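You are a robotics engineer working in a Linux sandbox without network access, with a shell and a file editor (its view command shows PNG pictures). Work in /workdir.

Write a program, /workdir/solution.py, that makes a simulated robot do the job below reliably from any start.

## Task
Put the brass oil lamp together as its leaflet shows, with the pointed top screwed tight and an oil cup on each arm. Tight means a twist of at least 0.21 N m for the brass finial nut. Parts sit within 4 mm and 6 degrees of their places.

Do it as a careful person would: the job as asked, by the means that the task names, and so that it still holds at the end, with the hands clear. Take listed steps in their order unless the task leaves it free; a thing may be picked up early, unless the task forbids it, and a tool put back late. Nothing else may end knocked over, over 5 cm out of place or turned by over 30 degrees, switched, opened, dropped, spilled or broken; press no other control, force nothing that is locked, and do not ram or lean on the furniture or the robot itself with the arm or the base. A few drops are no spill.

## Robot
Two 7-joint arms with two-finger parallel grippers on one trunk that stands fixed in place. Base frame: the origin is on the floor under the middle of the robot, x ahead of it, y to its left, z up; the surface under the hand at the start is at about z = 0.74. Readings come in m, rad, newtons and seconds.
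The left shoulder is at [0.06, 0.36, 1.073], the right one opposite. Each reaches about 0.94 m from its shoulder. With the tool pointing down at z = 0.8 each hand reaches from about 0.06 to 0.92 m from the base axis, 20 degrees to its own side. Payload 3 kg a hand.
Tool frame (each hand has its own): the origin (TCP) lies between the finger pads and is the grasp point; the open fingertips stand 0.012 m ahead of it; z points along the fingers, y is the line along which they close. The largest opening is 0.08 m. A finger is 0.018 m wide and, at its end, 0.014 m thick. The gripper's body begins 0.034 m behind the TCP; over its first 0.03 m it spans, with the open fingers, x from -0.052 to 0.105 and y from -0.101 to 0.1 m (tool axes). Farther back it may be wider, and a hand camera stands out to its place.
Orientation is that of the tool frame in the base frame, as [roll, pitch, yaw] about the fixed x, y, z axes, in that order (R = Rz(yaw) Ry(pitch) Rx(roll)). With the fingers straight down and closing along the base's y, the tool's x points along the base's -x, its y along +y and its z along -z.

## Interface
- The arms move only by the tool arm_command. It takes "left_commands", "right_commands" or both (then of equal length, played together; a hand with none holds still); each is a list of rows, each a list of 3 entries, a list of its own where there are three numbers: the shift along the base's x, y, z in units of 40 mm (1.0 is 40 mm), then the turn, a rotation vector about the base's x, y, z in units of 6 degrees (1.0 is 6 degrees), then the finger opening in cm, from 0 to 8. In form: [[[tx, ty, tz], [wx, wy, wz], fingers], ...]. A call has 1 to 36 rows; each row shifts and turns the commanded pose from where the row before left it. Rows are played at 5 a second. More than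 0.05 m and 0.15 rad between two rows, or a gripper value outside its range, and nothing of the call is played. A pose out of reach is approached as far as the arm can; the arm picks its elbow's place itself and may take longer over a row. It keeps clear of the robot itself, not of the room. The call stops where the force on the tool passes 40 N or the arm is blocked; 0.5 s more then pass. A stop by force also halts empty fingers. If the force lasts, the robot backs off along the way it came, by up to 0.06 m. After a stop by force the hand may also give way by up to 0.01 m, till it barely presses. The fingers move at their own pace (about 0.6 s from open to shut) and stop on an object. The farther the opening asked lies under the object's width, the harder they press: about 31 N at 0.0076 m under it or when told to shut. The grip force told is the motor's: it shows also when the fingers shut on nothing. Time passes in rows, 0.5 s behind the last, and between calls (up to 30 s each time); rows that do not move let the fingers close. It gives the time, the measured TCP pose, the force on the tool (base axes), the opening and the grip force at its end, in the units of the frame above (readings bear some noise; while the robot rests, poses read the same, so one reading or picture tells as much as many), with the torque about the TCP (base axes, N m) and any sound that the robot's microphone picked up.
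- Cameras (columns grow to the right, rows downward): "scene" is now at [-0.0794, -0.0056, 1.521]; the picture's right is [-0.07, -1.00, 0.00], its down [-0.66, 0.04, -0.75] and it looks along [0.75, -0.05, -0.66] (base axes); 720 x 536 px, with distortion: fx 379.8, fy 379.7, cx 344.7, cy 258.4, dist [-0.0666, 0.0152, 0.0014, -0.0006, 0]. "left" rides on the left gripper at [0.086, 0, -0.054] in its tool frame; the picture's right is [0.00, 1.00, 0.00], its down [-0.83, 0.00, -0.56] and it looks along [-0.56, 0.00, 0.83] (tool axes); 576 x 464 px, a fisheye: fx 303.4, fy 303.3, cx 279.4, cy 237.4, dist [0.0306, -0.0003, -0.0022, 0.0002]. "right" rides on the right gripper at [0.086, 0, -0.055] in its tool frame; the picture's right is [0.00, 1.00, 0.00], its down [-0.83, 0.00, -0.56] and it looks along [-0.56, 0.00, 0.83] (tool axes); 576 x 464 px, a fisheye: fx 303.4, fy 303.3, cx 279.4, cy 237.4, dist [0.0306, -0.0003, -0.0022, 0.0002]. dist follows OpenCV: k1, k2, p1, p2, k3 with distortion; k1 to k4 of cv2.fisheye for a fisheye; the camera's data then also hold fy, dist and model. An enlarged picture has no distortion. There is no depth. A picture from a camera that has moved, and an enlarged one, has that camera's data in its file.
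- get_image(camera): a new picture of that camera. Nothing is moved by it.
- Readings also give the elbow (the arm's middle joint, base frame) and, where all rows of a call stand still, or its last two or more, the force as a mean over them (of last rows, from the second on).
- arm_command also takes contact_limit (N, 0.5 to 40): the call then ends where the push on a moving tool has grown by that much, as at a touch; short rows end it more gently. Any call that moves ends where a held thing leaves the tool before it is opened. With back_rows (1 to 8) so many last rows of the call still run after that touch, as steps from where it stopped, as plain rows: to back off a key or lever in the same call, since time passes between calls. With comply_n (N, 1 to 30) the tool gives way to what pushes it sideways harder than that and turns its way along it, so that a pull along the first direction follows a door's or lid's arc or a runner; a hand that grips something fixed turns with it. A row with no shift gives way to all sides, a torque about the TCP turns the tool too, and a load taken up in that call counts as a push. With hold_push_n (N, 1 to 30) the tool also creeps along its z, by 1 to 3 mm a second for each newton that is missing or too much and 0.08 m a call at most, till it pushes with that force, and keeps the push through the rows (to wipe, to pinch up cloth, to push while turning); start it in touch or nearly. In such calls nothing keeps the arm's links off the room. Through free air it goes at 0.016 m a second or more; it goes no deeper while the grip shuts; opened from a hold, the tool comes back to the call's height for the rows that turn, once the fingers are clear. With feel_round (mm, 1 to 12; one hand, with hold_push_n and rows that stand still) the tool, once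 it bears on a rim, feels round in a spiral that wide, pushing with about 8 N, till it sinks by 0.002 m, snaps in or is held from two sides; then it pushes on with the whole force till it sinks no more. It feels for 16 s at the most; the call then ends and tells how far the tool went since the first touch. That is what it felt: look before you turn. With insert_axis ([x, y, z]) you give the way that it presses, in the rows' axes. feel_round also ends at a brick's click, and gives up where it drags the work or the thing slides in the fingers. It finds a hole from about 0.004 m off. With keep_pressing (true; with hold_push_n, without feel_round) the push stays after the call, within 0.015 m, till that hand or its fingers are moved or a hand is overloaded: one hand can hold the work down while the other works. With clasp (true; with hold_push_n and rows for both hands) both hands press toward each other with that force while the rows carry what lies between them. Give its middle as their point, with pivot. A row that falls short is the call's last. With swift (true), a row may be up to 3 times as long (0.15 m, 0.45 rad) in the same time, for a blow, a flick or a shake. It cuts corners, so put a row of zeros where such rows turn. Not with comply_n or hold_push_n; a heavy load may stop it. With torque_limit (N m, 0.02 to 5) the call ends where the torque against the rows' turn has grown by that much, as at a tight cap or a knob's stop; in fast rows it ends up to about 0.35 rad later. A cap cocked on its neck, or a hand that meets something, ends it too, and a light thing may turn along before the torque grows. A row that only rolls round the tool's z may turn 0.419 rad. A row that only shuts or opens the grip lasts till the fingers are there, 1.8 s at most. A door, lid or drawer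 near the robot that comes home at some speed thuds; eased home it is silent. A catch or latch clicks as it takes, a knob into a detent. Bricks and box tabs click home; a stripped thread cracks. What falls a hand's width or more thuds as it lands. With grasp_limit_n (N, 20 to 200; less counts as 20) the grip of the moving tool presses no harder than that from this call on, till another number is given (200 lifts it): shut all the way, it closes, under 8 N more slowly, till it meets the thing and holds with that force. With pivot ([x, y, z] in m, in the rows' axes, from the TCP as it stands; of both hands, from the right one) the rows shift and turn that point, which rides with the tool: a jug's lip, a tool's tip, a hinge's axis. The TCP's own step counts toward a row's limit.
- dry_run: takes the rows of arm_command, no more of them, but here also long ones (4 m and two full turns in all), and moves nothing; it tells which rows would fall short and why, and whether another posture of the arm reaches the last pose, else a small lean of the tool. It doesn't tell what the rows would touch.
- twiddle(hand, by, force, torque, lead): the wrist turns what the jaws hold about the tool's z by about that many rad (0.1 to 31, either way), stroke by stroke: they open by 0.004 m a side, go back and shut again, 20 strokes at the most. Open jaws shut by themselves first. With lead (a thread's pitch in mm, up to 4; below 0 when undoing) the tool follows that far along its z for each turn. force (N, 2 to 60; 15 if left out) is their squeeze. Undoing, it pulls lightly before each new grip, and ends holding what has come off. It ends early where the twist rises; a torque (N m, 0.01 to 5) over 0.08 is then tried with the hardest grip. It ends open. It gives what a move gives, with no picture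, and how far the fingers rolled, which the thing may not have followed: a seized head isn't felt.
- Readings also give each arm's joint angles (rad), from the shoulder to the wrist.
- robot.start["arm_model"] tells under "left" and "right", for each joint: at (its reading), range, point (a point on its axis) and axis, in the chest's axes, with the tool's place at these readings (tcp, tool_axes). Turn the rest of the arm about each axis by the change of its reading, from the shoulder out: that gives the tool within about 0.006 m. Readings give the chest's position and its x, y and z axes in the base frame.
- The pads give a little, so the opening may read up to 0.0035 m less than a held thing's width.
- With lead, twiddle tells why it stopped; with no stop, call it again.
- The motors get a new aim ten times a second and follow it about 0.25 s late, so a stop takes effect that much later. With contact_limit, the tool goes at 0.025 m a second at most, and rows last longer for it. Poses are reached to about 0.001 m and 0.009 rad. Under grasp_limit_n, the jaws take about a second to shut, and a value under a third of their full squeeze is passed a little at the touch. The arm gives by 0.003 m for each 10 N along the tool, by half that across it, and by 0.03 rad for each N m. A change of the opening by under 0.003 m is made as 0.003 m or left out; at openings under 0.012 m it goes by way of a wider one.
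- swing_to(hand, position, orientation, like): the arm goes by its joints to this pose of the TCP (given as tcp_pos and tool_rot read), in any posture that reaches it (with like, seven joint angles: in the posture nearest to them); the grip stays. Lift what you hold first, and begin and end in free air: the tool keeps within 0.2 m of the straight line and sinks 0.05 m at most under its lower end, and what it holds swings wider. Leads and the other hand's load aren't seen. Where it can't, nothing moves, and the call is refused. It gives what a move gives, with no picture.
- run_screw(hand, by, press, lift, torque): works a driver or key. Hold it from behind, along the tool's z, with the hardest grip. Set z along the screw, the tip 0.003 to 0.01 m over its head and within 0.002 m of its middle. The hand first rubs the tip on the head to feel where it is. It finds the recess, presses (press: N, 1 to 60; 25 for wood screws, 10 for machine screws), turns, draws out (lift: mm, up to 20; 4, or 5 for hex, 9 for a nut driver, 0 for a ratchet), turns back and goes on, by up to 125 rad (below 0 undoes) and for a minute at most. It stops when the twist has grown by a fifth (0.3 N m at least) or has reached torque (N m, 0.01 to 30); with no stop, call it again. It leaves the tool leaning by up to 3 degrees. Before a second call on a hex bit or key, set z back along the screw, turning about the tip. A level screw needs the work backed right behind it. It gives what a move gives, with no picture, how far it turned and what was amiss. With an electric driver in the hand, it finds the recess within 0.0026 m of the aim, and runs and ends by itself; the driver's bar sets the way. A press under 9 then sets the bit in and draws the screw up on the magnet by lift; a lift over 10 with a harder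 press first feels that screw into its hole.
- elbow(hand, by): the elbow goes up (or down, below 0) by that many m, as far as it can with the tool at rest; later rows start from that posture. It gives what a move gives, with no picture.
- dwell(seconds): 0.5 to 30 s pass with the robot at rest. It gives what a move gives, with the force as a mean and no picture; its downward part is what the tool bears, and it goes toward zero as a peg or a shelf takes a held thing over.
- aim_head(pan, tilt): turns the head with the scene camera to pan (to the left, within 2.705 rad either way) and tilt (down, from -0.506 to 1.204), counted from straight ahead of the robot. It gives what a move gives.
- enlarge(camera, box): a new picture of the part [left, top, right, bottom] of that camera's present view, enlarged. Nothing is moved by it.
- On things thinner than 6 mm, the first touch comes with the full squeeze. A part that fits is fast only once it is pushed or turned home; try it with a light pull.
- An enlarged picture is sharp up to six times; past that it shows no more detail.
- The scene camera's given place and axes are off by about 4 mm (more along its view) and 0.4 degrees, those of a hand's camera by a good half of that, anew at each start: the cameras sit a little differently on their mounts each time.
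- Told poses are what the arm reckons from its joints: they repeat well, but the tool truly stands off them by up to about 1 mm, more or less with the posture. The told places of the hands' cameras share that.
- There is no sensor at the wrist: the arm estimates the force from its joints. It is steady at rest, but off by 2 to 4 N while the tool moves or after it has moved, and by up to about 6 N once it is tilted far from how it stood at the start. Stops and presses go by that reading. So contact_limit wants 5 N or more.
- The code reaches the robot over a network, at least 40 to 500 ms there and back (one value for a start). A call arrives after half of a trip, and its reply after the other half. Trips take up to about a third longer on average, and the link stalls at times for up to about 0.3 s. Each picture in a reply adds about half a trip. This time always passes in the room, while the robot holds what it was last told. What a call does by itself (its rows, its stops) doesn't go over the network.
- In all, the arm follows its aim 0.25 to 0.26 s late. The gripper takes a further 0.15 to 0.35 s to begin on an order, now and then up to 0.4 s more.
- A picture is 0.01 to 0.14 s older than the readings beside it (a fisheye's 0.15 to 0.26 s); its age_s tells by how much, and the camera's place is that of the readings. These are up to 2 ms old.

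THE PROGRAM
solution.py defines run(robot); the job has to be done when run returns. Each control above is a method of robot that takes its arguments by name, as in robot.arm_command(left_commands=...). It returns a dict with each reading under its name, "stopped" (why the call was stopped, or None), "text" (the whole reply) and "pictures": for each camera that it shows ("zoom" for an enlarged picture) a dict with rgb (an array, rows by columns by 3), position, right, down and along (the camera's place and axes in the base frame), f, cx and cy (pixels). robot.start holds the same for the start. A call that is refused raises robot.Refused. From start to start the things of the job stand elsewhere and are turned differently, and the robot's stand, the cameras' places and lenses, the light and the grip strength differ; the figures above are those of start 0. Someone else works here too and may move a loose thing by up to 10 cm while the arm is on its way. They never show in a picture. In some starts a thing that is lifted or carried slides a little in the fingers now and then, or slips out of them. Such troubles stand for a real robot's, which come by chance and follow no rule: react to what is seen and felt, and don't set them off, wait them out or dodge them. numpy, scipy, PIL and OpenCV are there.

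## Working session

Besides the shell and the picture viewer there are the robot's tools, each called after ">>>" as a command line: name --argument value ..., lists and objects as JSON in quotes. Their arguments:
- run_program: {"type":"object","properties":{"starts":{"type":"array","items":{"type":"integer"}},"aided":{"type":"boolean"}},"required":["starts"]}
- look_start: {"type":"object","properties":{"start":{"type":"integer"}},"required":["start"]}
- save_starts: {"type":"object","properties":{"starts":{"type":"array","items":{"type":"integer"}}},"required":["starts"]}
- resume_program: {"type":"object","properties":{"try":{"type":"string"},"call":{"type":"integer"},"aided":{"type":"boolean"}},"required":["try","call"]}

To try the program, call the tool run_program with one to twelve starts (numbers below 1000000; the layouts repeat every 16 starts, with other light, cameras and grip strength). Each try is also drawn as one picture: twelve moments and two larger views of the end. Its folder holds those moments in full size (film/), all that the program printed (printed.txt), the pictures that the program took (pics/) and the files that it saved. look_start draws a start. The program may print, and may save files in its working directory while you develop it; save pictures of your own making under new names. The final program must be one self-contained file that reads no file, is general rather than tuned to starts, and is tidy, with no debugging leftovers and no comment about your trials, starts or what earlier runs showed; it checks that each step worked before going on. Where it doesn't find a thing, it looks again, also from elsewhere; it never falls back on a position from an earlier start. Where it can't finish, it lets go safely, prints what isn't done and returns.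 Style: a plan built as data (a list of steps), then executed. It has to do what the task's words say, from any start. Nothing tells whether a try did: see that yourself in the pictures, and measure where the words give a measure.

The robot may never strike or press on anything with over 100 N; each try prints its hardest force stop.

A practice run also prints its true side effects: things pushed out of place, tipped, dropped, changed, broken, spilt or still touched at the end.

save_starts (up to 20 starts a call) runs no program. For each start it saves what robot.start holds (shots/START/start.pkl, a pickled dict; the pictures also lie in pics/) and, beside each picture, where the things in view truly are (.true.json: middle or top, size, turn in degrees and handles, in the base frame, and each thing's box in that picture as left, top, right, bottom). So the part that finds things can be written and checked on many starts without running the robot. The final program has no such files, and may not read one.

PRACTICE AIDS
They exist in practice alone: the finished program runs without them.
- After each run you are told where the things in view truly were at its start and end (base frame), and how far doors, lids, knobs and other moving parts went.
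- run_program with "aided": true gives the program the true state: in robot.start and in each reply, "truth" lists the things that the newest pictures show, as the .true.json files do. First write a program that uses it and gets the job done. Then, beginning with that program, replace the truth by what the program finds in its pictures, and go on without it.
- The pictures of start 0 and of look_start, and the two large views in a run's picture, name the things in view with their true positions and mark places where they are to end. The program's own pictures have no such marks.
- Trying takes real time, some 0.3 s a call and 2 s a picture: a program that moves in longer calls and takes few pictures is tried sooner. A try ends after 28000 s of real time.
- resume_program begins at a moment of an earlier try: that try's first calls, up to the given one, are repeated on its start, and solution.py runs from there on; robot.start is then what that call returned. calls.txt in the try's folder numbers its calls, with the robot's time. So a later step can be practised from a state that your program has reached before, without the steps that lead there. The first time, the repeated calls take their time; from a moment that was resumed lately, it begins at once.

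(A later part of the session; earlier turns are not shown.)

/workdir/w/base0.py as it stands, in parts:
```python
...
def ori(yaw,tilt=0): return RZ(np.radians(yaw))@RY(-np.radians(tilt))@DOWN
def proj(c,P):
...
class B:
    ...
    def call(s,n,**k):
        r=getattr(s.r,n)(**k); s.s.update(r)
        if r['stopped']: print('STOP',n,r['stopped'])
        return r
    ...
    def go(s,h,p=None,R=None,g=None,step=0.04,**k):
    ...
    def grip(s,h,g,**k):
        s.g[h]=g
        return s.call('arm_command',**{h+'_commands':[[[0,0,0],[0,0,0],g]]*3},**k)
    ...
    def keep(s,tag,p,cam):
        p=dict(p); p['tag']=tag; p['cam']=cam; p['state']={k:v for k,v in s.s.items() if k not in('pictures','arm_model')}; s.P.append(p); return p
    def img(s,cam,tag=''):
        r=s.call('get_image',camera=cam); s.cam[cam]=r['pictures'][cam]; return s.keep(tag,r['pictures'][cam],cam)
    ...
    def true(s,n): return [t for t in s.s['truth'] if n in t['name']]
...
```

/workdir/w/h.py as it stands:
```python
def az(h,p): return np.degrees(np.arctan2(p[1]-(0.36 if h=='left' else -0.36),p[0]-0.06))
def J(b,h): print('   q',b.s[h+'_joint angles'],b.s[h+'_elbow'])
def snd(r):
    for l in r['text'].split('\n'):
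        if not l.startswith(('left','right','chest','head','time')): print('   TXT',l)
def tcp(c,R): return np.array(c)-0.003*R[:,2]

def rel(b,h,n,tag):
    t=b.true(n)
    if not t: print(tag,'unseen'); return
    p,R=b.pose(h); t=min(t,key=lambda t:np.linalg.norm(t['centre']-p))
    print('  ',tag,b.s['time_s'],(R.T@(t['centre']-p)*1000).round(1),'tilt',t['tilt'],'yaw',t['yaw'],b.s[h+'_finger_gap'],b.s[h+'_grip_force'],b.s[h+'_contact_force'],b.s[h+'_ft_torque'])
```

```bash
cd /workdir; cut -c1-260 runs/010*/printed.txt | sed "s/'name': 'brass finial nut', //; s/'size': \[[^]]*\], //" | head -42
```

```text
STOP arm_command stopped in row 5 (right hand): the force on the tool changed by as much as was asked; the commanded pose now lies on the row's line, as far along as the tool got
[{'centre': [0.562, 0.325, 0.752], 'yaw': 144.0, 'tilt': 106, 'foot_top_z': [0.73, 0.773]}]
   grip 178.4 [12.6 -0.   0.6] tilt 106 yaw 148.0 0.0292 30.9 [-0.9, 0.4, -1.2] [0.06, -0.11, -0.11]
   lift 179.7 [12.8 -0.3  1.3] tilt 106 yaw 148.0 0.0292 31.1 [-1.4, 1.0, -3.7] [-0.07, -0.32, -0.3]
   q [-0.487, 0.787, 0.602, 1.824, -2.508, 0.382, -0.951] [0.322, 0.446, 1.2479]
   turned 187.6 [13.3  0.4  0.6] tilt 24 yaw 179.0 0.0292 31.2 [-1.5, -0.6, -3.8] [0.29, -0.41, -0.03]
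   down 190.8 [13.1  0.2  0.4] tilt 24 yaw 179.0 0.0292 31.4 [-1.6, 1.3, -2.8] [0.18, -0.33, -0.18]
 t 190.8 [0.7476, 0.2802, 0.7599] [3.141, -0.906, 0.0] [-1.6, 1.3, -2.8] [0.18, -0.33, -0.18] 0.0292 31.4
   q [-0.468, 0.969, 0.586, 1.754, -2.665, 0.468, -0.874] [0.3481, 0.4538, 1.195]
[{'centre': [0.732, 0.287, 0.766], 'yaw': 175.0, 'tilt': 0, 'foot_top_z': [0.74, 0.792]}]
   grip 205.8 [-1.4 -0.4 -4. ] tilt 0 yaw 175.0 0.0292 30.9 [-0.1, 1.3, -1.4] [-0.02, -0.25, -0.3]
   over 211.3 [-1.2 -0.  -3.9] tilt 1 yaw 155.0 0.0292 30.8 [-1.0, 1.7, -2.8] [-0.25, -0.15, -0.25]
STOP arm_command stopped in row 7 (left hand): the force on the tool changed by as much as was asked; the commanded pose now lies on the row's line, as far along as the tool got
[{'centre': [0.767, -0.045, 0.999], 'yaw': 155.0, 'tilt': 0, 'foot_top_z': [0.973, 1.025]}]
[{'centre': [0.767, -0.045, 0.999], 'yaw': 155.0, 'tilt': 0, 'foot_top_z': [0.973, 1.025]}]
[{'centre': [0.767, -0.045, 0.999], 'yaw': 155.0, 'tilt': 0, 'foot_top_z': [0.973, 1.025]}]
   q [0.365, 0.874, 0.101, 0.942, -0.08, 1.335, 0.101] [0.3333, -0.247, 1.2129]
   TXT fingers rolled: 9.006
   TXT strokes: 5
 t 268.6 [0.7667, -0.0454, 0.9916] [3.138, -0.007, -2.375] [0.4, -1.1, -1.7] [0.17, 0.04, 0.0] 0.0456 0.0
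[{'centre': [0.767, -0.045, 0.998], 'yaw': 1.0, 'tilt': 0, 'foot_top_z': [0.972, 1.024]}] [('lamp f', 180.0), ('drip d', 173.0), ('vase s', -52.0), (' ball ', -24.0), ('rmed b', -1.0), (' reel ', 82.0), 
   TXT fingers rolled: 9.006
   TXT strokes: 5
 t 310.4 [0.767, -0.0451, 0.9902] [3.137, -0.01, -1.957] [1.6, -1.4, 0.3] [0.22, 0.16, 0.09] 0.0456 0.2
[{'centre': [0.767, -0.045, 0.996], 'yaw': -152.0, 'tilt': 0, 'foot_top_z': [0.97, 1.022]}] [('lamp f', 180.0), ('drip d', 173.0), ('vase s', -52.0), (' ball ', -24.0), ('rmed b', -1.0), (' reel ', 82.0)
   TXT fingers rolled: 9.006
   TXT strokes: 5
 t 352.3 [0.7671, -0.0447, 0.9886] [3.135, -0.006, -1.538] [0.4, -1.2, -1.6] [0.19, -0.11, 0.14] 0.0456 0.1
[{'centre': [0.767, -0.045, 0.994], 'yaw': 69.0, 'tilt': 0, 'foot_top_z': [0.968, 1.02]}] [('lamp f', 180.0), ('drip d', 173.0), ('vase s', -52.0), (' ball ', -24.0), ('rmed b', -1.0), (' reel ', 82.0), 
   TXT fingers rolled: 9.006
   TXT strokes: 4
 t 383.7 [0.7659, -0.0444, 0.9872] [-3.135, -0.003, 2.024] [1.0, -0.2, -1.3] [0.09, 0.02, 0.1] 0.0425 0.0
[{'centre': [0.767, -0.045, 0.992], 'yaw': -87.0, 'tilt': 0, 'foot_top_z': [0.966, 1.018]}] [('lamp f', 180.0), ('drip d', 173.0), ('vase s', -52.0), (' ball ', -24.0), ('rmed b', -1.0), (' reel ', 82.0)
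STOP twiddle the twist at the wrist rose to the torque asked for
   TXT fingers rolled: 2.164
   TXT strokes: 3
   TXT stopped: the twist at the wrist rose to the torque asked for
 t 409.2 [0.7666, -0.0451, 0.987] [3.14, -0.012, -2.725] [1.0, 0.1, -0.2] [-0.04, 0.08, 0.38] 0.0435 0.1
[{'centre': [0.767, -0.045, 0.992], 'yaw': 142.0, 'tilt': 0, 'foot_top_z': [0.966, 1.018]}] [('lamp f', 180.0), ('drip d', 173.0), ('vase s', -52.0), (' ball ', -24.0), ('rmed b', -1.0), (' reel ', 82.0)
```

```bash
cd /workdir; tail -4 runs/010_start0/calls.txt; cat > w/e6.py <<'E'
def main(b):
    h='right'; b.img('scene'); b.img(h)
    def rep(t,r):
        print(t,'yaw %.1f'%np.degrees(b.s['right_tool_rot'][2]),b.s['right_ft_torque'][2],b.s['right_contact_force'],b.s['right_finger_gap'],[t['yaw'] for t in b.true('finial')+b.true('bracket')+b.true('foot')]); snd(r)
    rep('open',b.grip(h,4.3))
    for k in range(2): rep('free',b.call('arm_command',right_commands=[[[0,0,0],[0,0,-1],4.3]]))
    for k in range(2): rep('freeback',b.call('arm_command',right_commands=[[[0,0,0],[0,0,2],4.3]]*2))
    rep('grip',b.grip(h,0))
    for k in range(9): rep('undo',b.call('arm_command',right_commands=[[[0,0,0],[0,0,.5 if k<2 else 1.5],0]]*2))
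    for k in range(26): rep('do',b.call('arm_command',right_commands=[[[0,0,0],[0,0,-1],0]]*2))
    rep('open',b.grip(h,4.3))
E
cat w/base0.py w/h.py w/e6.py > solution.py
```

```text
159 352.3 s twiddle
160 383.7 s twiddle
161 409.2 s twiddle
162 409.4 s get_image
```

>>> resume_program --try "010_start0" --call 162 --aided true

```text
start 0: the program ran to its end; ended at 455 s after 44 calls; force stops 0; side effects: none; picture: runs/011_start0/film.png
truly, at the start (base frame, m): brass lamp foot middle [0.765, -0.045, 0.859], turned 180.0 degrees; brass bell collar middle [0.699, 0.067, 0.753], turned 27.0 degrees; brass drip dish middle [0.831, 0.13, 0.753], turned -160.0 degrees; brass vase stem middle [0.592, 0.187, 0.765], turned -59.0 degrees; copper ball bead middle [0.86, 0.305, 0.753], turned -3.0 degrees; five-armed brass bracket middle [0.775, -0.241, 0.752], turned -25.0 degrees; copper reel stem middle [0.549, 0.253, 0.756], turned 105.0 degrees; brass oil cup middle [0.61, -0.003, 0.755], turned -160.0 degrees; brass oil cup middle [0.555, -0.342, 0.755], turned 90.0 degrees; brass oil cup middle [0.549, -0.123, 0.755], turned 147.0 degrees; brass oil cup middle [0.616, -0.492, 0.755], turned -25.0 degrees; brass oil cup middle [0.729, -0.399, 0.755], turned 37.0 degrees; brass finial nut middle [0.562, 0.325, 0.752], turned 144.0 degrees; drilled cup rail middle [0.62, -0.231, 0.747], turned -90.0 degrees
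truly, at the end (base frame, m): brass lamp foot middle [0.766, -0.046, 0.859], turned 148.0 degrees; brass bell collar middle [0.767, -0.046, 0.795], turned -96.0 degrees; brass drip dish middle [0.767, -0.046, 0.821], turned 141.0 degrees; brass vase stem middle [0.767, -0.046, 0.859], turned -84.0 degrees; copper ball bead middle [0.766, -0.047, 0.897], turned -56.0 degrees; five-armed brass bracket middle [0.77, -0.041, 0.922], turned -33.0 degrees; copper reel stem middle [0.766, -0.045, 0.95], turned 50.0 degrees; brass oil cup middle [0.61, -0.003, 0.755], turned -160.0 degrees; brass oil cup middle [0.555, -0.342, 0.755], turned 90.0 degrees; brass oil cup middle [0.549, -0.123, 0.755], turned 147.0 degrees; brass oil cup middle [0.616, -0.492, 0.755], turned -25.0 degrees; brass oil cup middle [0.729, -0.399, 0.755], turned 37.0 degrees; brass finial nut middle [0.766, -0.046, 0.992], turned 90.0 degrees; drilled cup rail middle [0.62, -0.231, 0.747], turned -90.0 degrees; oil lamp leaflet middle [1.064, -0.131, 0.873], turned -104.0 degrees
, 0.4, -0.6] 0.0435 [142.0, -1.0, 180.0]
freeback yaw -119.8 0.21 [0.1, -1.0, -0.9] 0.0435 [142.0, -1.0, 180.0]
grip yaw -120.0 0.23 [0.7, -1.1, -0.9] 0.0292 [142.0, -1.0, 180.0]
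undo yaw -113.9 0.27 [0.3, 0.4, -1.0] 0.0286 [142.0, -1.0, 180.0]
undo yaw -107.7 0.23 [1.9, 0.1, -1.0] 0.0275 [142.0, -1.0, 180.0]
undo yaw -90.3 -0.09 [0.3, -0.9, -0.9] 0.0275 [157.0, -1.0, 180.0]
undo yaw -72.1 0.23 [1.7, 0.3, -0.1] 0.0275 [175.0, -1.0, 180.0]
undo yaw -53.8 0.11 [-2.7, -0.8, -3.0] 0.0275 [-166.0, -1.0, 180.0]
undo yaw -36.0 0.16 [-0.5, 0.6, -0.7] 0.0275 [-149.0, -1.0, 180.0]
undo yaw -18.0 0.05 [2.9, -1.0, -1.1] 0.0275 [-130.0, -1.0, 180.0]
undo yaw 0.0 0.2 [5.4, 2.3, -0.7] 0.0275 [-112.0, -1.0, 180.0]
undo yaw 18.0 0.19 [3.3, 1.2, 1.1] 0.0275 [-94.0, -1.0, 180.0]
do yaw 5.8 0.23 [0.2, -0.9, 2.5] 0.0275 [-107.0, -1.0, 180.0]
do yaw -6.1 0.13 [1.3, -2.7, 0.5] 0.0275 [-119.0, -1.0, 180.0]
do yaw -18.2 0.2 [4.3, 1.6, -0.7] 0.0275 [-131.0, -1.0, 180.0]
do yaw -30.2 0.05 [1.2, 1.0, -1.5] 0.0275 [-143.0, -1.0, 180.0]
do yaw -42.0 0.26 [0.5, -1.4, -1.4] 0.0275 [-155.0, -1.0, 180.0]
do yaw -53.9 0.22 [-0.6, -0.4, -2.0] 0.0275 [-166.0, -1.0, 180.0]
do yaw -66.2 0.33 [-0.9, -3.0, -0.5] 0.0275 [-179.0, -1.0, 180.0]
do yaw -78.0 0.35 [-0.7, -0.6, -0.9] 0.0275 [169.0, -1.0, 180.0]
do yaw -89.7 0.22 [0.0, -0.6, 0.2] 0.0275 [158.0, -1.0, 180.0]
do yaw -101.6 0.43 [0.0, 0.0, -0.1] 0.0275 [146.0, -2.0, 180.0]
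do yaw -113.4 0.57 [0.0, 0.5, -1.3] 0.0275 [135.0, -2.0, 180.0]
do yaw -125.1 0.57 [-0.1, -0.3, -0.6] 0.0275 [123.0, -2.0, 180.0]
do yaw -137.5 0.52 [-1.0, -1.3, 0.1] 0.0292 [123.0, -2.0, 180.0]
do yaw -149.9 0.3 [-0.6, -1.3, 0.9] 0.0296 [123.0, -2.0, 180.0]
do yaw -162.2 0.0 [0.7, -0.4, -0.9] 0.0286 [123.0, -2.0, 180.0]
do yaw -173.1 0.71 [-0.5, -0.6, -0.8] 0.0279 [123.0, -2.0, 180.0]
do yaw 174.3 0.52 [0.9, -0.5, -0.6] 0.0292 [122.0, -2.0, 180.0]
do yaw 162.0 0.26 [-0.7, -0.6, -0.7] 0.0296 [122.0, -2.0, 180.0]
do yaw 149.8 0.11 [-0.1, -2.7, -1.7] 0.0282 [122.0, -2.0, 180.0]
do yaw 138.6 0.6 [1.5, 0.0, -1.2] 0.0282 [122.0, -2.0, 180.0]
do yaw 126.3 0.4 [0.8, -0.9, 0.2] 0.0296 [122.0, -2.0, 180.0]
do yaw 114.2 0.11 [1.3, 0.7, -1.3] 0.0292 [122.0, -2.0, 180.0]
do yaw 101.7 0.04 [2.0, 0.8, -0.2] 0.0279 [122.0, -2.0, 180.0]
do yaw 90.7 0.64 [0.7, 1.3, -1.5] 0.0275 [115.0, -9.0, 173.0]
do yaw 78.7 0.58 [0.5, -1.2, -0.5] 0.0275 [103.0, -20.0, 162.0]
do yaw 66.6 0.34 [-2.1, -5.4, -0.7] 0.0275 [90.0, -33.0, 148.0]
open yaw 66.7 0.15 [1.1, -1.0, -0.7] 0.0425 [90.0, -33.0, 148.0]
```

```bash
cd /workdir; cut -c1-120 runs/011*/printed.txt | head -18
```

```text
open yaw -156.1 0.38 [1.0, 0.0, -0.1] 0.0435 [142.0, -1.0, 180.0]
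free yaw -161.9 0.44 [0.7, 0.4, -1.6] 0.0435 [142.0, -1.0, 180.0]
free yaw -168.1 0.31 [1.0, -0.4, -0.5] 0.0435 [142.0, -1.0, 180.0]
freeback yaw -143.8 0.17 [-0.4, 0.4, -0.6] 0.0435 [142.0, -1.0, 180.0]
freeback yaw -119.8 0.21 [0.1, -1.0, -0.9] 0.0435 [142.0, -1.0, 180.0]
grip yaw -120.0 0.23 [0.7, -1.1, -0.9] 0.0292 [142.0, -1.0, 180.0]
undo yaw -113.9 0.27 [0.3, 0.4, -1.0] 0.0286 [142.0, -1.0, 180.0]
undo yaw -107.7 0.23 [1.9, 0.1, -1.0] 0.0275 [142.0, -1.0, 180.0]
undo yaw -90.3 -0.09 [0.3, -0.9, -0.9] 0.0275 [157.0, -1.0, 180.0]
undo yaw -72.1 0.23 [1.7, 0.3, -0.1] 0.0275 [175.0, -1.0, 180.0]
undo yaw -53.8 0.11 [-2.7, -0.8, -3.0] 0.0275 [-166.0, -1.0, 180.0]
undo yaw -36.0 0.16 [-0.5, 0.6, -0.7] 0.0275 [-149.0, -1.0, 180.0]
undo yaw -18.0 0.05 [2.9, -1.0, -1.1] 0.0275 [-130.0, -1.0, 180.0]
undo yaw 0.0 0.2 [5.4, 2.3, -0.7] 0.0275 [-112.0, -1.0, 180.0]
undo yaw 18.0 0.19 [3.3, 1.2, 1.1] 0.0275 [-94.0, -1.0, 180.0]
do yaw 5.8 0.23 [0.2, -0.9, 2.5] 0.0275 [-107.0, -1.0, 180.0]
do yaw -6.1 0.13 [1.3, -2.7, 0.5] 0.0275 [-119.0, -1.0, 180.0]
do yaw -18.2 0.2 [4.3, 1.6, -0.7] 0.0275 [-131.0, -1.0, 180.0]
```

```bash
cd /workdir; cat > w/e7.py <<'E'
def main(b):
    b.go('left',[0.36,0.56,1.08],ori(30)); b.go('right',[0.36,-0.56,1.08],ori(-30))
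    b.call('aim_head',pan=-0.05,tilt=0.78)
    c=b.img('scene','scene')
    P=np.array([[x,y,z] for x,y in [(.4,.4),(.4,-.5),(.6,.55),(.6,-.68),(1.08,.5),(1.08,-.6)] for z in (0.74,0.8)]+[[.85,0,1.03]])
    u=proj(c,P); lo=u.min(0); hi=u.max(0); print(lo,hi)
    w=(hi[0]-lo[0])/2
    for k in range(2):
        r=b.call('enlarge',camera='scene',box=[int(lo[0]+k*w-3),int(lo[1]),int(lo[0]+(k+1)*w+3),int(hi[1])]); b.keep('tile',r['pictures']['zoom'],'scene')
    b.go('left',[0.68,0.2,1.03],ori(-10,-10)); b.img('left','scan'); b.go('right',[0.68,-0.3,1.03],ori(10,-10)); b.img('right','scan')
E
cat w/base0.py w/h.py w/e7.py > solution.py; cd w; cat > t.py <<'E'
from base0 import *
import os
L=sorted(int(x) for x in os.listdir('../shots'))
D=[pickle.load(open(f'../shots/{i}/start.pkl','rb')) for i in L]
for h in('left','right'):
    A=[]
    for d in D:
        c=d['pictures'][h]; R=Rot.from_euler('xyz',d[h+'_tool_rot']).as_matrix(); A.append(R.T@(c['position']-d[h+'_tcp_pos'])*1000)
    print(np.mean(A,0),np.std(A,0))
out=[]
for d,h in((D[5],'left'),(D[7],'right'),(D[3],'right')):
    c=d['pictures'][h]; R=Rot.from_euler('xyz',d[h+'_tool_rot']).as_matrix()
    im=cv2.resize(c['rgb'][300:440,40:195],None,fx=3,fy=3,interpolation=cv2.INTER_CUBIC)
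    for a,e in [((9,9.7,-6),(9,9.7,10)),((9,9.7,-6),(-9,9.7,-6)),((9,14.5,-6),(9,14.5,10)),((9,15,-6),(10.5,26,-23)),((-9,9.7,-6),(-10.5,18,-23)),((9,9.7,-6),(10.5,18,-23)),((8.5,1,11),(8.5,14,11)),((10.5,26,-23),(10.5,26,-33)),((-10.5,12,-23),(-10.5,12,-30))]:
        u=proj(c,d[h+'_tcp_pos']+(np.array([a,e])+[0,40,0])*[1,-1,1]/1e3@R.T); u=((u-[40,300]+.5)*3-.5).round().astype(int)
        cv2.line(im,tuple(u[0].tolist()),tuple(u[1].tolist()),(255,0,0),1)
    out.append(im)
cv2.imwrite('a.png',np.hstack(out)[:,:,::-1])
E
python3 t.py
```

```text
[ 86.28466598   1.15021437 -55.0648118 ] [0.15706526 0.16745447 0.18378542]
[ 85.42893636   1.26952939 -53.07198594] [0.1529228  0.18108528 0.12921032]
```

View /workdir/w/a.png

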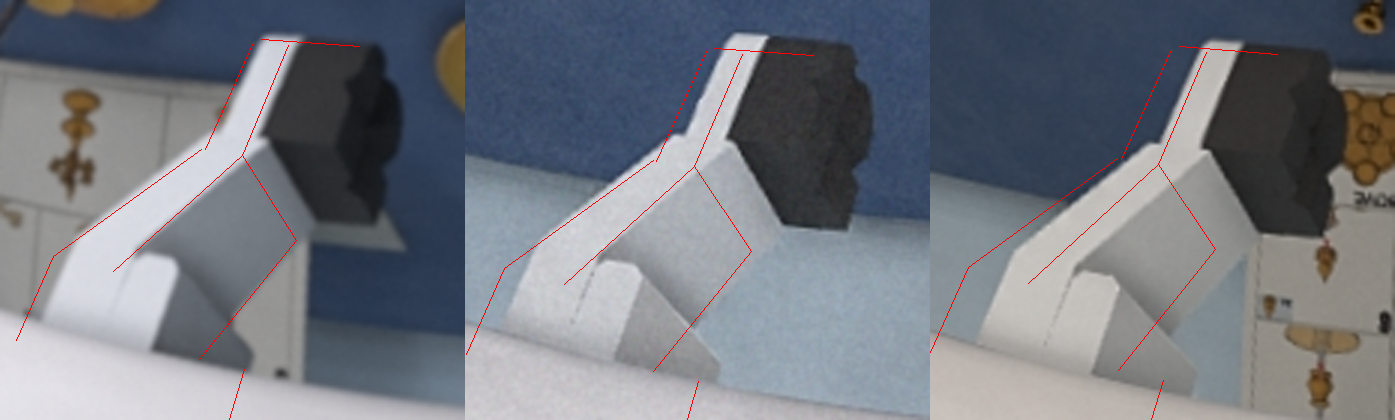

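>>> run_program --starts '[17,18,4,7,28,1003]' --aided true

```text
start 17: the program ran to its end; ended at 15 s after 10 calls; force stops 0; side effects: none; picture: runs/012_start17/film.png
truly, at the start (base frame, m): brass lamp foot middle [0.765, -0.045, 0.859], turned 180.0 degrees; brass bell collar middle [0.656, 0.246, 0.753], turned 101.0 degrees; brass drip dish middle [0.708, 0.106, 0.753], turned 173.0 degrees; brass vase stem middle [0.681, 0.317, 0.765], turned 48.0 degrees; copper ball bead middle [0.669, 0.005, 0.753], turned -92.0 degrees; five-armed brass bracket middle [0.837, -0.305, 0.752], turned -174.0 degrees; copper reel stem middle [0.875, 0.041, 0.756], turned -26.0 degrees; brass oil cup middle [0.573, 0.028, 0.755], turned -89.0 degrees; brass oil cup middle [0.725, -0.171, 0.755], turned -155.0 degrees; brass oil cup middle [0.721, -0.318, 0.755], turned 79.0 degrees; brass oil cup middle [0.546, -0.199, 0.755], turned -120.0 degrees; brass oil cup middle [0.628, -0.459, 0.755], turned -153.0 degrees; brass finial nut middle [0.82, 0.222, 0.752], turned 78.0 degrees; drilled cup rail middle [0.62, -0.231, 0.747], turned -90.0 degrees
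truly, at the end (base frame, m): brass lamp foot middle [0.765, -0.045, 0.859], turned 180.0 degrees; brass bell collar middle [0.656, 0.246, 0.753], turned 101.0 degrees; brass drip dish middle [0.708, 0.106, 0.753], turned 173.0 degrees; brass vase stem middle [0.681, 0.317, 0.765], turned 48.0 degrees; copper ball bead middle [0.669, 0.005, 0.753], turned -92.0 degrees; five-armed brass bracket middle [0.837, -0.305, 0.752], turned -174.0 degrees; copper reel stem middle [0.875, 0.041, 0.756], turned -26.0 degrees; brass oil cup middle [0.573, 0.028, 0.755], turned -89.0 degrees; brass oil cup middle [0.725, -0.171, 0.755], turned -155.0 degrees; brass oil cup middle [0.721, -0.318, 0.755], turned 79.0 degrees; brass oil cup middle [0.546, -0.199, 0.755], turned -120.0 degrees; brass oil cup middle [0.628, -0.459, 0.755], turned -153.0 degrees; brass finial nut middle [0.82, 0.222, 0.752], turned 78.0 degrees; drilled cup rail middle [0.62, -0.231, 0.747], turned -90.0 degrees; oil lamp leaflet middle [1.062, -0.228, 0.873], turned -100.0 degrees
[119.67873041 143.30714329] [579.18743946 356.18726689]

start 18: the program ran to its end; ended at 14 s after 10 calls; force stops 0; side effects: none; picture: runs/012_start18/film.png
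truly, at the start (base frame, m): brass lamp foot middle [0.792, -0.156, 0.859], turned 135.0 degrees; brass bell collar middle [0.413, 0.009, 0.753], turned 126.0 degrees; brass drip dish middle [0.747, 0.081, 0.753], turned 55.0 degrees; brass vase stem middle [0.502, -0.103, 0.765], turned 166.0 degrees; copper ball bead middle [0.628, -0.185, 0.753], turned -16.0 degrees; five-armed brass bracket middle [0.918, -0.284, 0.752], turned 64.0 degrees; copper reel stem middle [0.604, -0.086, 0.756], turned 130.0 degrees; brass oil cup middle [0.78, -0.426, 0.755], turned -119.0 degrees; brass oil cup middle [0.686, -0.365, 0.755], turned 15.0 degrees; brass oil cup middle [0.814, -0.361, 0.758], turned -135.0 degrees; brass oil cup middle [0.648, -0.298, 0.755], turned -70.0 degrees; brass oil cup middle [0.838, -0.481, 0.755], turned 16.0 degrees; brass finial nut middle [0.638, 0.232, 0.752], turned 135.0 degrees; drilled cup rail middle [0.814, -0.361, 0.747], turned -45.0 degrees
truly, at the end (base frame, m): brass lamp foot middle [0.792, -0.156, 0.859], turned 135.0 degrees; brass bell collar middle [0.413, 0.009, 0.753], turned 126.0 degrees; brass drip dish middle [0.747, 0.081, 0.753], turned 55.0 degrees; brass vase stem middle [0.502, -0.103, 0.765], turned 166.0 degrees; copper ball bead middle [0.628, -0.185, 0.753], turned -16.0 degrees; five-armed brass bracket middle [0.918, -0.284, 0.752], turned 64.0 degrees; copper reel stem middle [0.604, -0.086, 0.756], turned 130.0 degrees; brass oil cup middle [0.78, -0.426, 0.755], turned -119.0 degrees; brass oil cup middle [0.686, -0.365, 0.755], turned 15.0 degrees; brass oil cup middle [0.814, -0.361, 0.758], turned -135.0 degrees; brass oil cup middle [0.648, -0.298, 0.755], turned -70.0 degrees; brass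 oil cup middle [0.838, -0.481, 0.755], turned 16.0 degrees; brass finial nut middle [0.638, 0.232, 0.752], turned 135.0 degrees; drilled cup rail middle [0.814, -0.361, 0.747], turned -45.0 degrees
[117.6883931  140.78080235] [580.65473016 355.46978727]

start 4: the program ran to its end; ended at 13 s after 10 calls; force stops 0; side effects: none; picture: runs/012_start4/film.png
truly, at the start (base frame, m): brass lamp foot middle [0.8, -0.068, 0.859], turned -87.0 degrees; brass bell collar middle [0.731, 0.056, 0.753], turned 44.0 degrees; brass drip dish middle [0.87, 0.108, 0.753], turned 31.0 degrees; brass vase stem middle [0.781, 0.267, 0.765], turned 104.0 degrees; copper ball bead middle [0.571, -0.036, 0.753], turned 160.0 degrees; five-armed brass bracket middle [0.763, -0.312, 0.752], turned -121.0 degrees; copper reel stem middle [0.565, 0.287, 0.756], turned -60.0 degrees; brass oil cup middle [0.588, 0.094, 0.755], turned 10.0 degrees; brass oil cup middle [0.611, -0.168, 0.758], turned -179.0 degrees; brass oil cup middle [0.541, -0.191, 0.755], turned -179.0 degrees; brass oil cup middle [0.558, -0.449, 0.755], turned -170.0 degrees; brass oil cup middle [0.712, -0.458, 0.755], turned -84.0 degrees; brass finial nut middle [0.713, 0.235, 0.752], turned 111.0 degrees; drilled cup rail middle [0.611, -0.24, 0.747], turned -89.0 degrees
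truly, at the end (base frame, m): brass lamp foot middle [0.8, -0.068, 0.859], turned -87.0 degrees; brass bell collar middle [0.731, 0.056, 0.753], turned 44.0 degrees; brass drip dish middle [0.87, 0.108, 0.753], turned 31.0 degrees; brass vase stem middle [0.781, 0.267, 0.765], turned 104.0 degrees; copper ball bead middle [0.571, -0.036, 0.753], turned 160.0 degrees; five-armed brass bracket middle [0.763, -0.312, 0.752], turned -121.0 degrees; copper reel stem middle [0.565, 0.287, 0.756], turned -60.0 degrees; brass oil cup middle [0.588, 0.094, 0.755], turned 10.0 degrees; brass oil cup middle [0.611, -0.168, 0.758], turned -179.0 degrees; brass oil cup middle [0.541, -0.191, 0.755], turned -179.0 degrees; brass oil cup middle [0.558, -0.449, 0.755], turned -170.0 degrees; brass oil cup middle [0.712, -0.458, 0.755], turned -84.0 degrees; brass finial nut middle [0.713, 0.235, 0.752], turned 111.0 degrees; drilled cup rail middle [0.611, -0.24, 0.747], turned -89.0 degrees; oil lamp leaflet middle [1.055, -0.233, 0.873], turned -82.0 degrees
[150.20787958 158.77679556] [545.98245309 342.42800476]

start 7: the program ran to its end; ended at 13 s after 10 calls; force stops 0; side effects: none; picture: runs/012_start7/film.png
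truly, at the start (base frame, m): brass lamp foot middle [0.753, 0.053, 0.859], turned -160.0 degrees; brass bell collar middle [0.798, 0.426, 0.753], turned 60.0 degrees; brass drip dish middle [0.701, 0.23, 0.753], turned -100.0 degrees; brass vase stem middle [0.586, 0.304, 0.765], turned -73.0 degrees; copper ball bead middle [0.587, 0.11, 0.753], turned 86.0 degrees; five-armed brass bracket middle [0.817, -0.154, 0.752], turned -91.0 degrees; copper reel stem middle [0.707, 0.38, 0.756], turned 132.0 degrees; brass oil cup middle [0.557, -0.031, 0.755], turned -179.0 degrees; brass oil cup middle [0.551, -0.197, 0.755], turned 24.0 degrees; brass oil cup middle [0.642, -0.404, 0.755], turned -172.0 degrees; brass oil cup middle [0.623, -0.202, 0.758], turned 180.0 degrees; brass oil cup middle [0.792, -0.331, 0.755], turned 168.0 degrees; brass finial nut middle [0.943, 0.28, 0.752], turned 78.0 degrees; drilled cup rail middle [0.623, -0.13, 0.747], turned -90.0 degrees
truly, at the end (base frame, m): brass lamp foot middle [0.753, 0.053, 0.859], turned -160.0 degrees; brass bell collar middle [0.798, 0.426, 0.753], turned 60.0 degrees; brass drip dish middle [0.701, 0.23, 0.753], turned -100.0 degrees; brass vase stem middle [0.586, 0.304, 0.765], turned -73.0 degrees; copper ball bead middle [0.587, 0.11, 0.753], turned 86.0 degrees; five-armed brass bracket middle [0.817, -0.154, 0.752], turned -91.0 degrees; copper reel stem middle [0.707, 0.38, 0.756], turned 132.0 degrees; brass oil cup middle [0.557, -0.031, 0.755], turned -179.0 degrees; brass oil cup middle [0.551, -0.197, 0.755], turned 24.0 degrees; brass oil cup middle [0.642, -0.404, 0.755], turned -172.0 degrees; brass oil cup middle [0.623, -0.202, 0.758], turned 180.0 degrees; brass oil cup middle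 [0.792, -0.331, 0.755], turned 168.0 degrees; brass finial nut middle [0.943, 0.28, 0.752], turned 78.0 degrees; drilled cup rail middle [0.623, -0.13, 0.747], turned -90.0 degrees
[150.09041347 159.1465689 ] [545.61643312 342.7987935 ]

start 28: the program ran to its end; ended at 14 s after 10 calls; force stops 0; side effects: none; picture: runs/012_start28/film.png
truly, at the start (base frame, m): brass lamp foot middle [0.735, -0.005, 0.859], turned 179.0 degrees; brass bell collar middle [0.591, 0.066, 0.753], turned -140.0 degrees; brass drip dish middle [0.819, 0.167, 0.753], turned 89.0 degrees; brass vase stem middle [0.623, 0.162, 0.765], turned -149.0 degrees; copper ball bead middle [0.868, 0.274, 0.753], turned 55.0 degrees; five-armed brass bracket middle [0.757, -0.261, 0.752], turned -34.0 degrees; copper reel stem middle [0.729, 0.211, 0.756], turned 88.0 degrees; brass oil cup middle [0.712, 0.108, 0.755], turned 96.0 degrees; brass oil cup middle [0.542, -0.264, 0.755], turned 167.0 degrees; brass oil cup middle [0.553, -0.2, 0.755], turned -175.0 degrees; brass oil cup middle [0.616, -0.24, 0.758], turned 180.0 degrees; brass oil cup middle [0.846, -0.067, 0.755], turned -8.0 degrees; brass finial nut middle [0.551, 0.226, 0.752], turned -169.0 degrees; drilled cup rail middle [0.617, -0.168, 0.747], turned -90.0 degrees; oil lamp leaflet middle [1.005, -0.124, 0.873], turned -89.0 degrees
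truly, at the end (base frame, m): brass lamp foot middle [0.735, -0.005, 0.859], turned 179.0 degrees; brass bell collar middle [0.591, 0.066, 0.753], turned -140.0 degrees; brass drip dish middle [0.819, 0.167, 0.753], turned 89.0 degrees; brass vase stem middle [0.623, 0.162, 0.765], turned -149.0 degrees; copper ball bead middle [0.868, 0.274, 0.753], turned 55.0 degrees; five-armed brass bracket middle [0.757, -0.261, 0.752], turned -34.0 degrees; copper reel stem middle [0.729, 0.211, 0.756], turned 88.0 degrees; brass oil cup middle [0.712, 0.108, 0.755], turned 96.0 degrees; brass oil cup middle [0.542, -0.264, 0.755], turned 167.0 degrees; brass oil cup middle [0.553, -0.2, 0.755], turned -175.0 degrees; brass oil cup middle [0.616, -0.24, 0.758], turned 180.0 degrees; brass oil cup middle [0.846, -0.067, 0.755], turned -8.0 degrees; brass finial nut middle [0.551, 0.226, 0.752], turned -169.0 degrees; drilled cup rail middle [0.617, -0.168, 0.747], turned -90.0 degrees; oil lamp leaflet middle [1.005, -0.124, 0.873], turned -89.0 degrees
[118.6350961 142.1765983] [579.16030181 355.81632212]

start 1003: the program ran to its end; ended at 17 s after 10 calls; force stops 0; side effects: none; picture: runs/012_start1003/film.png
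truly, at the start (base frame, m): brass lamp foot middle [0.754, 0.064, 0.859], turned 173.0 degrees; brass bell collar middle [0.55, 0.095, 0.753], turned 93.0 degrees; brass drip dish middle [0.918, 0.229, 0.753], turned -106.0 degrees; brass vase stem middle [0.652, 0.179, 0.765], turned -144.0 degrees; copper ball bead middle [0.726, 0.218, 0.753], turned -56.0 degrees; five-armed brass bracket middle [0.739, -0.113, 0.752], turned 3.0 degrees; copper reel stem middle [0.664, 0.296, 0.756], turned -46.0 degrees; brass oil cup middle [0.623, 0.021, 0.758], turned -179.0 degrees; brass oil cup middle [0.638, 0.095, 0.755], turned 12.0 degrees; brass oil cup middle [0.55, 0.003, 0.755], turned -33.0 degrees; brass oil cup middle [0.754, -0.309, 0.755], turned 92.0 degrees; brass oil cup middle [0.543, -0.283, 0.755], turned -67.0 degrees; brass finial nut middle [0.74, 0.428, 0.752], turned -158.0 degrees; drilled cup rail middle [0.626, -0.123, 0.747], turned -89.0 degrees; oil lamp leaflet middle [0.994, -0.143, 0.873], turned -94.0 degrees
truly, at the end (base frame, m): brass lamp foot middle [0.754, 0.064, 0.859], turned 173.0 degrees; brass bell collar middle [0.55, 0.095, 0.753], turned 93.0 degrees; brass drip dish middle [0.918, 0.229, 0.753], turned -106.0 degrees; brass vase stem middle [0.652, 0.179, 0.765], turned -144.0 degrees; copper ball bead middle [0.726, 0.218, 0.753], turned -56.0 degrees; five-armed brass bracket middle [0.739, -0.113, 0.752], turned 3.0 degrees; copper reel stem middle [0.664, 0.296, 0.756], turned -46.0 degrees; brass oil cup middle [0.623, 0.021, 0.758], turned -179.0 degrees; brass oil cup middle [0.638, 0.095, 0.755], turned 12.0 degrees; brass oil cup middle [0.55, 0.003, 0.755], turned -33.0 degrees; brass oil cup middle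 [0.754, -0.309, 0.755], turned 92.0 degrees; brass oil cup middle [0.543, -0.283, 0.755], turned -67.0 degrees; brass finial nut middle [0.74, 0.428, 0.752], turned -158.0 degrees; drilled cup rail middle [0.626, -0.123, 0.747], turned -89.0 degrees; oil lamp leaflet middle [0.994, -0.143, 0.873], turned -94.0 degrees
[106.73227663 136.49739434] [590.7522977  361.11869825]
```

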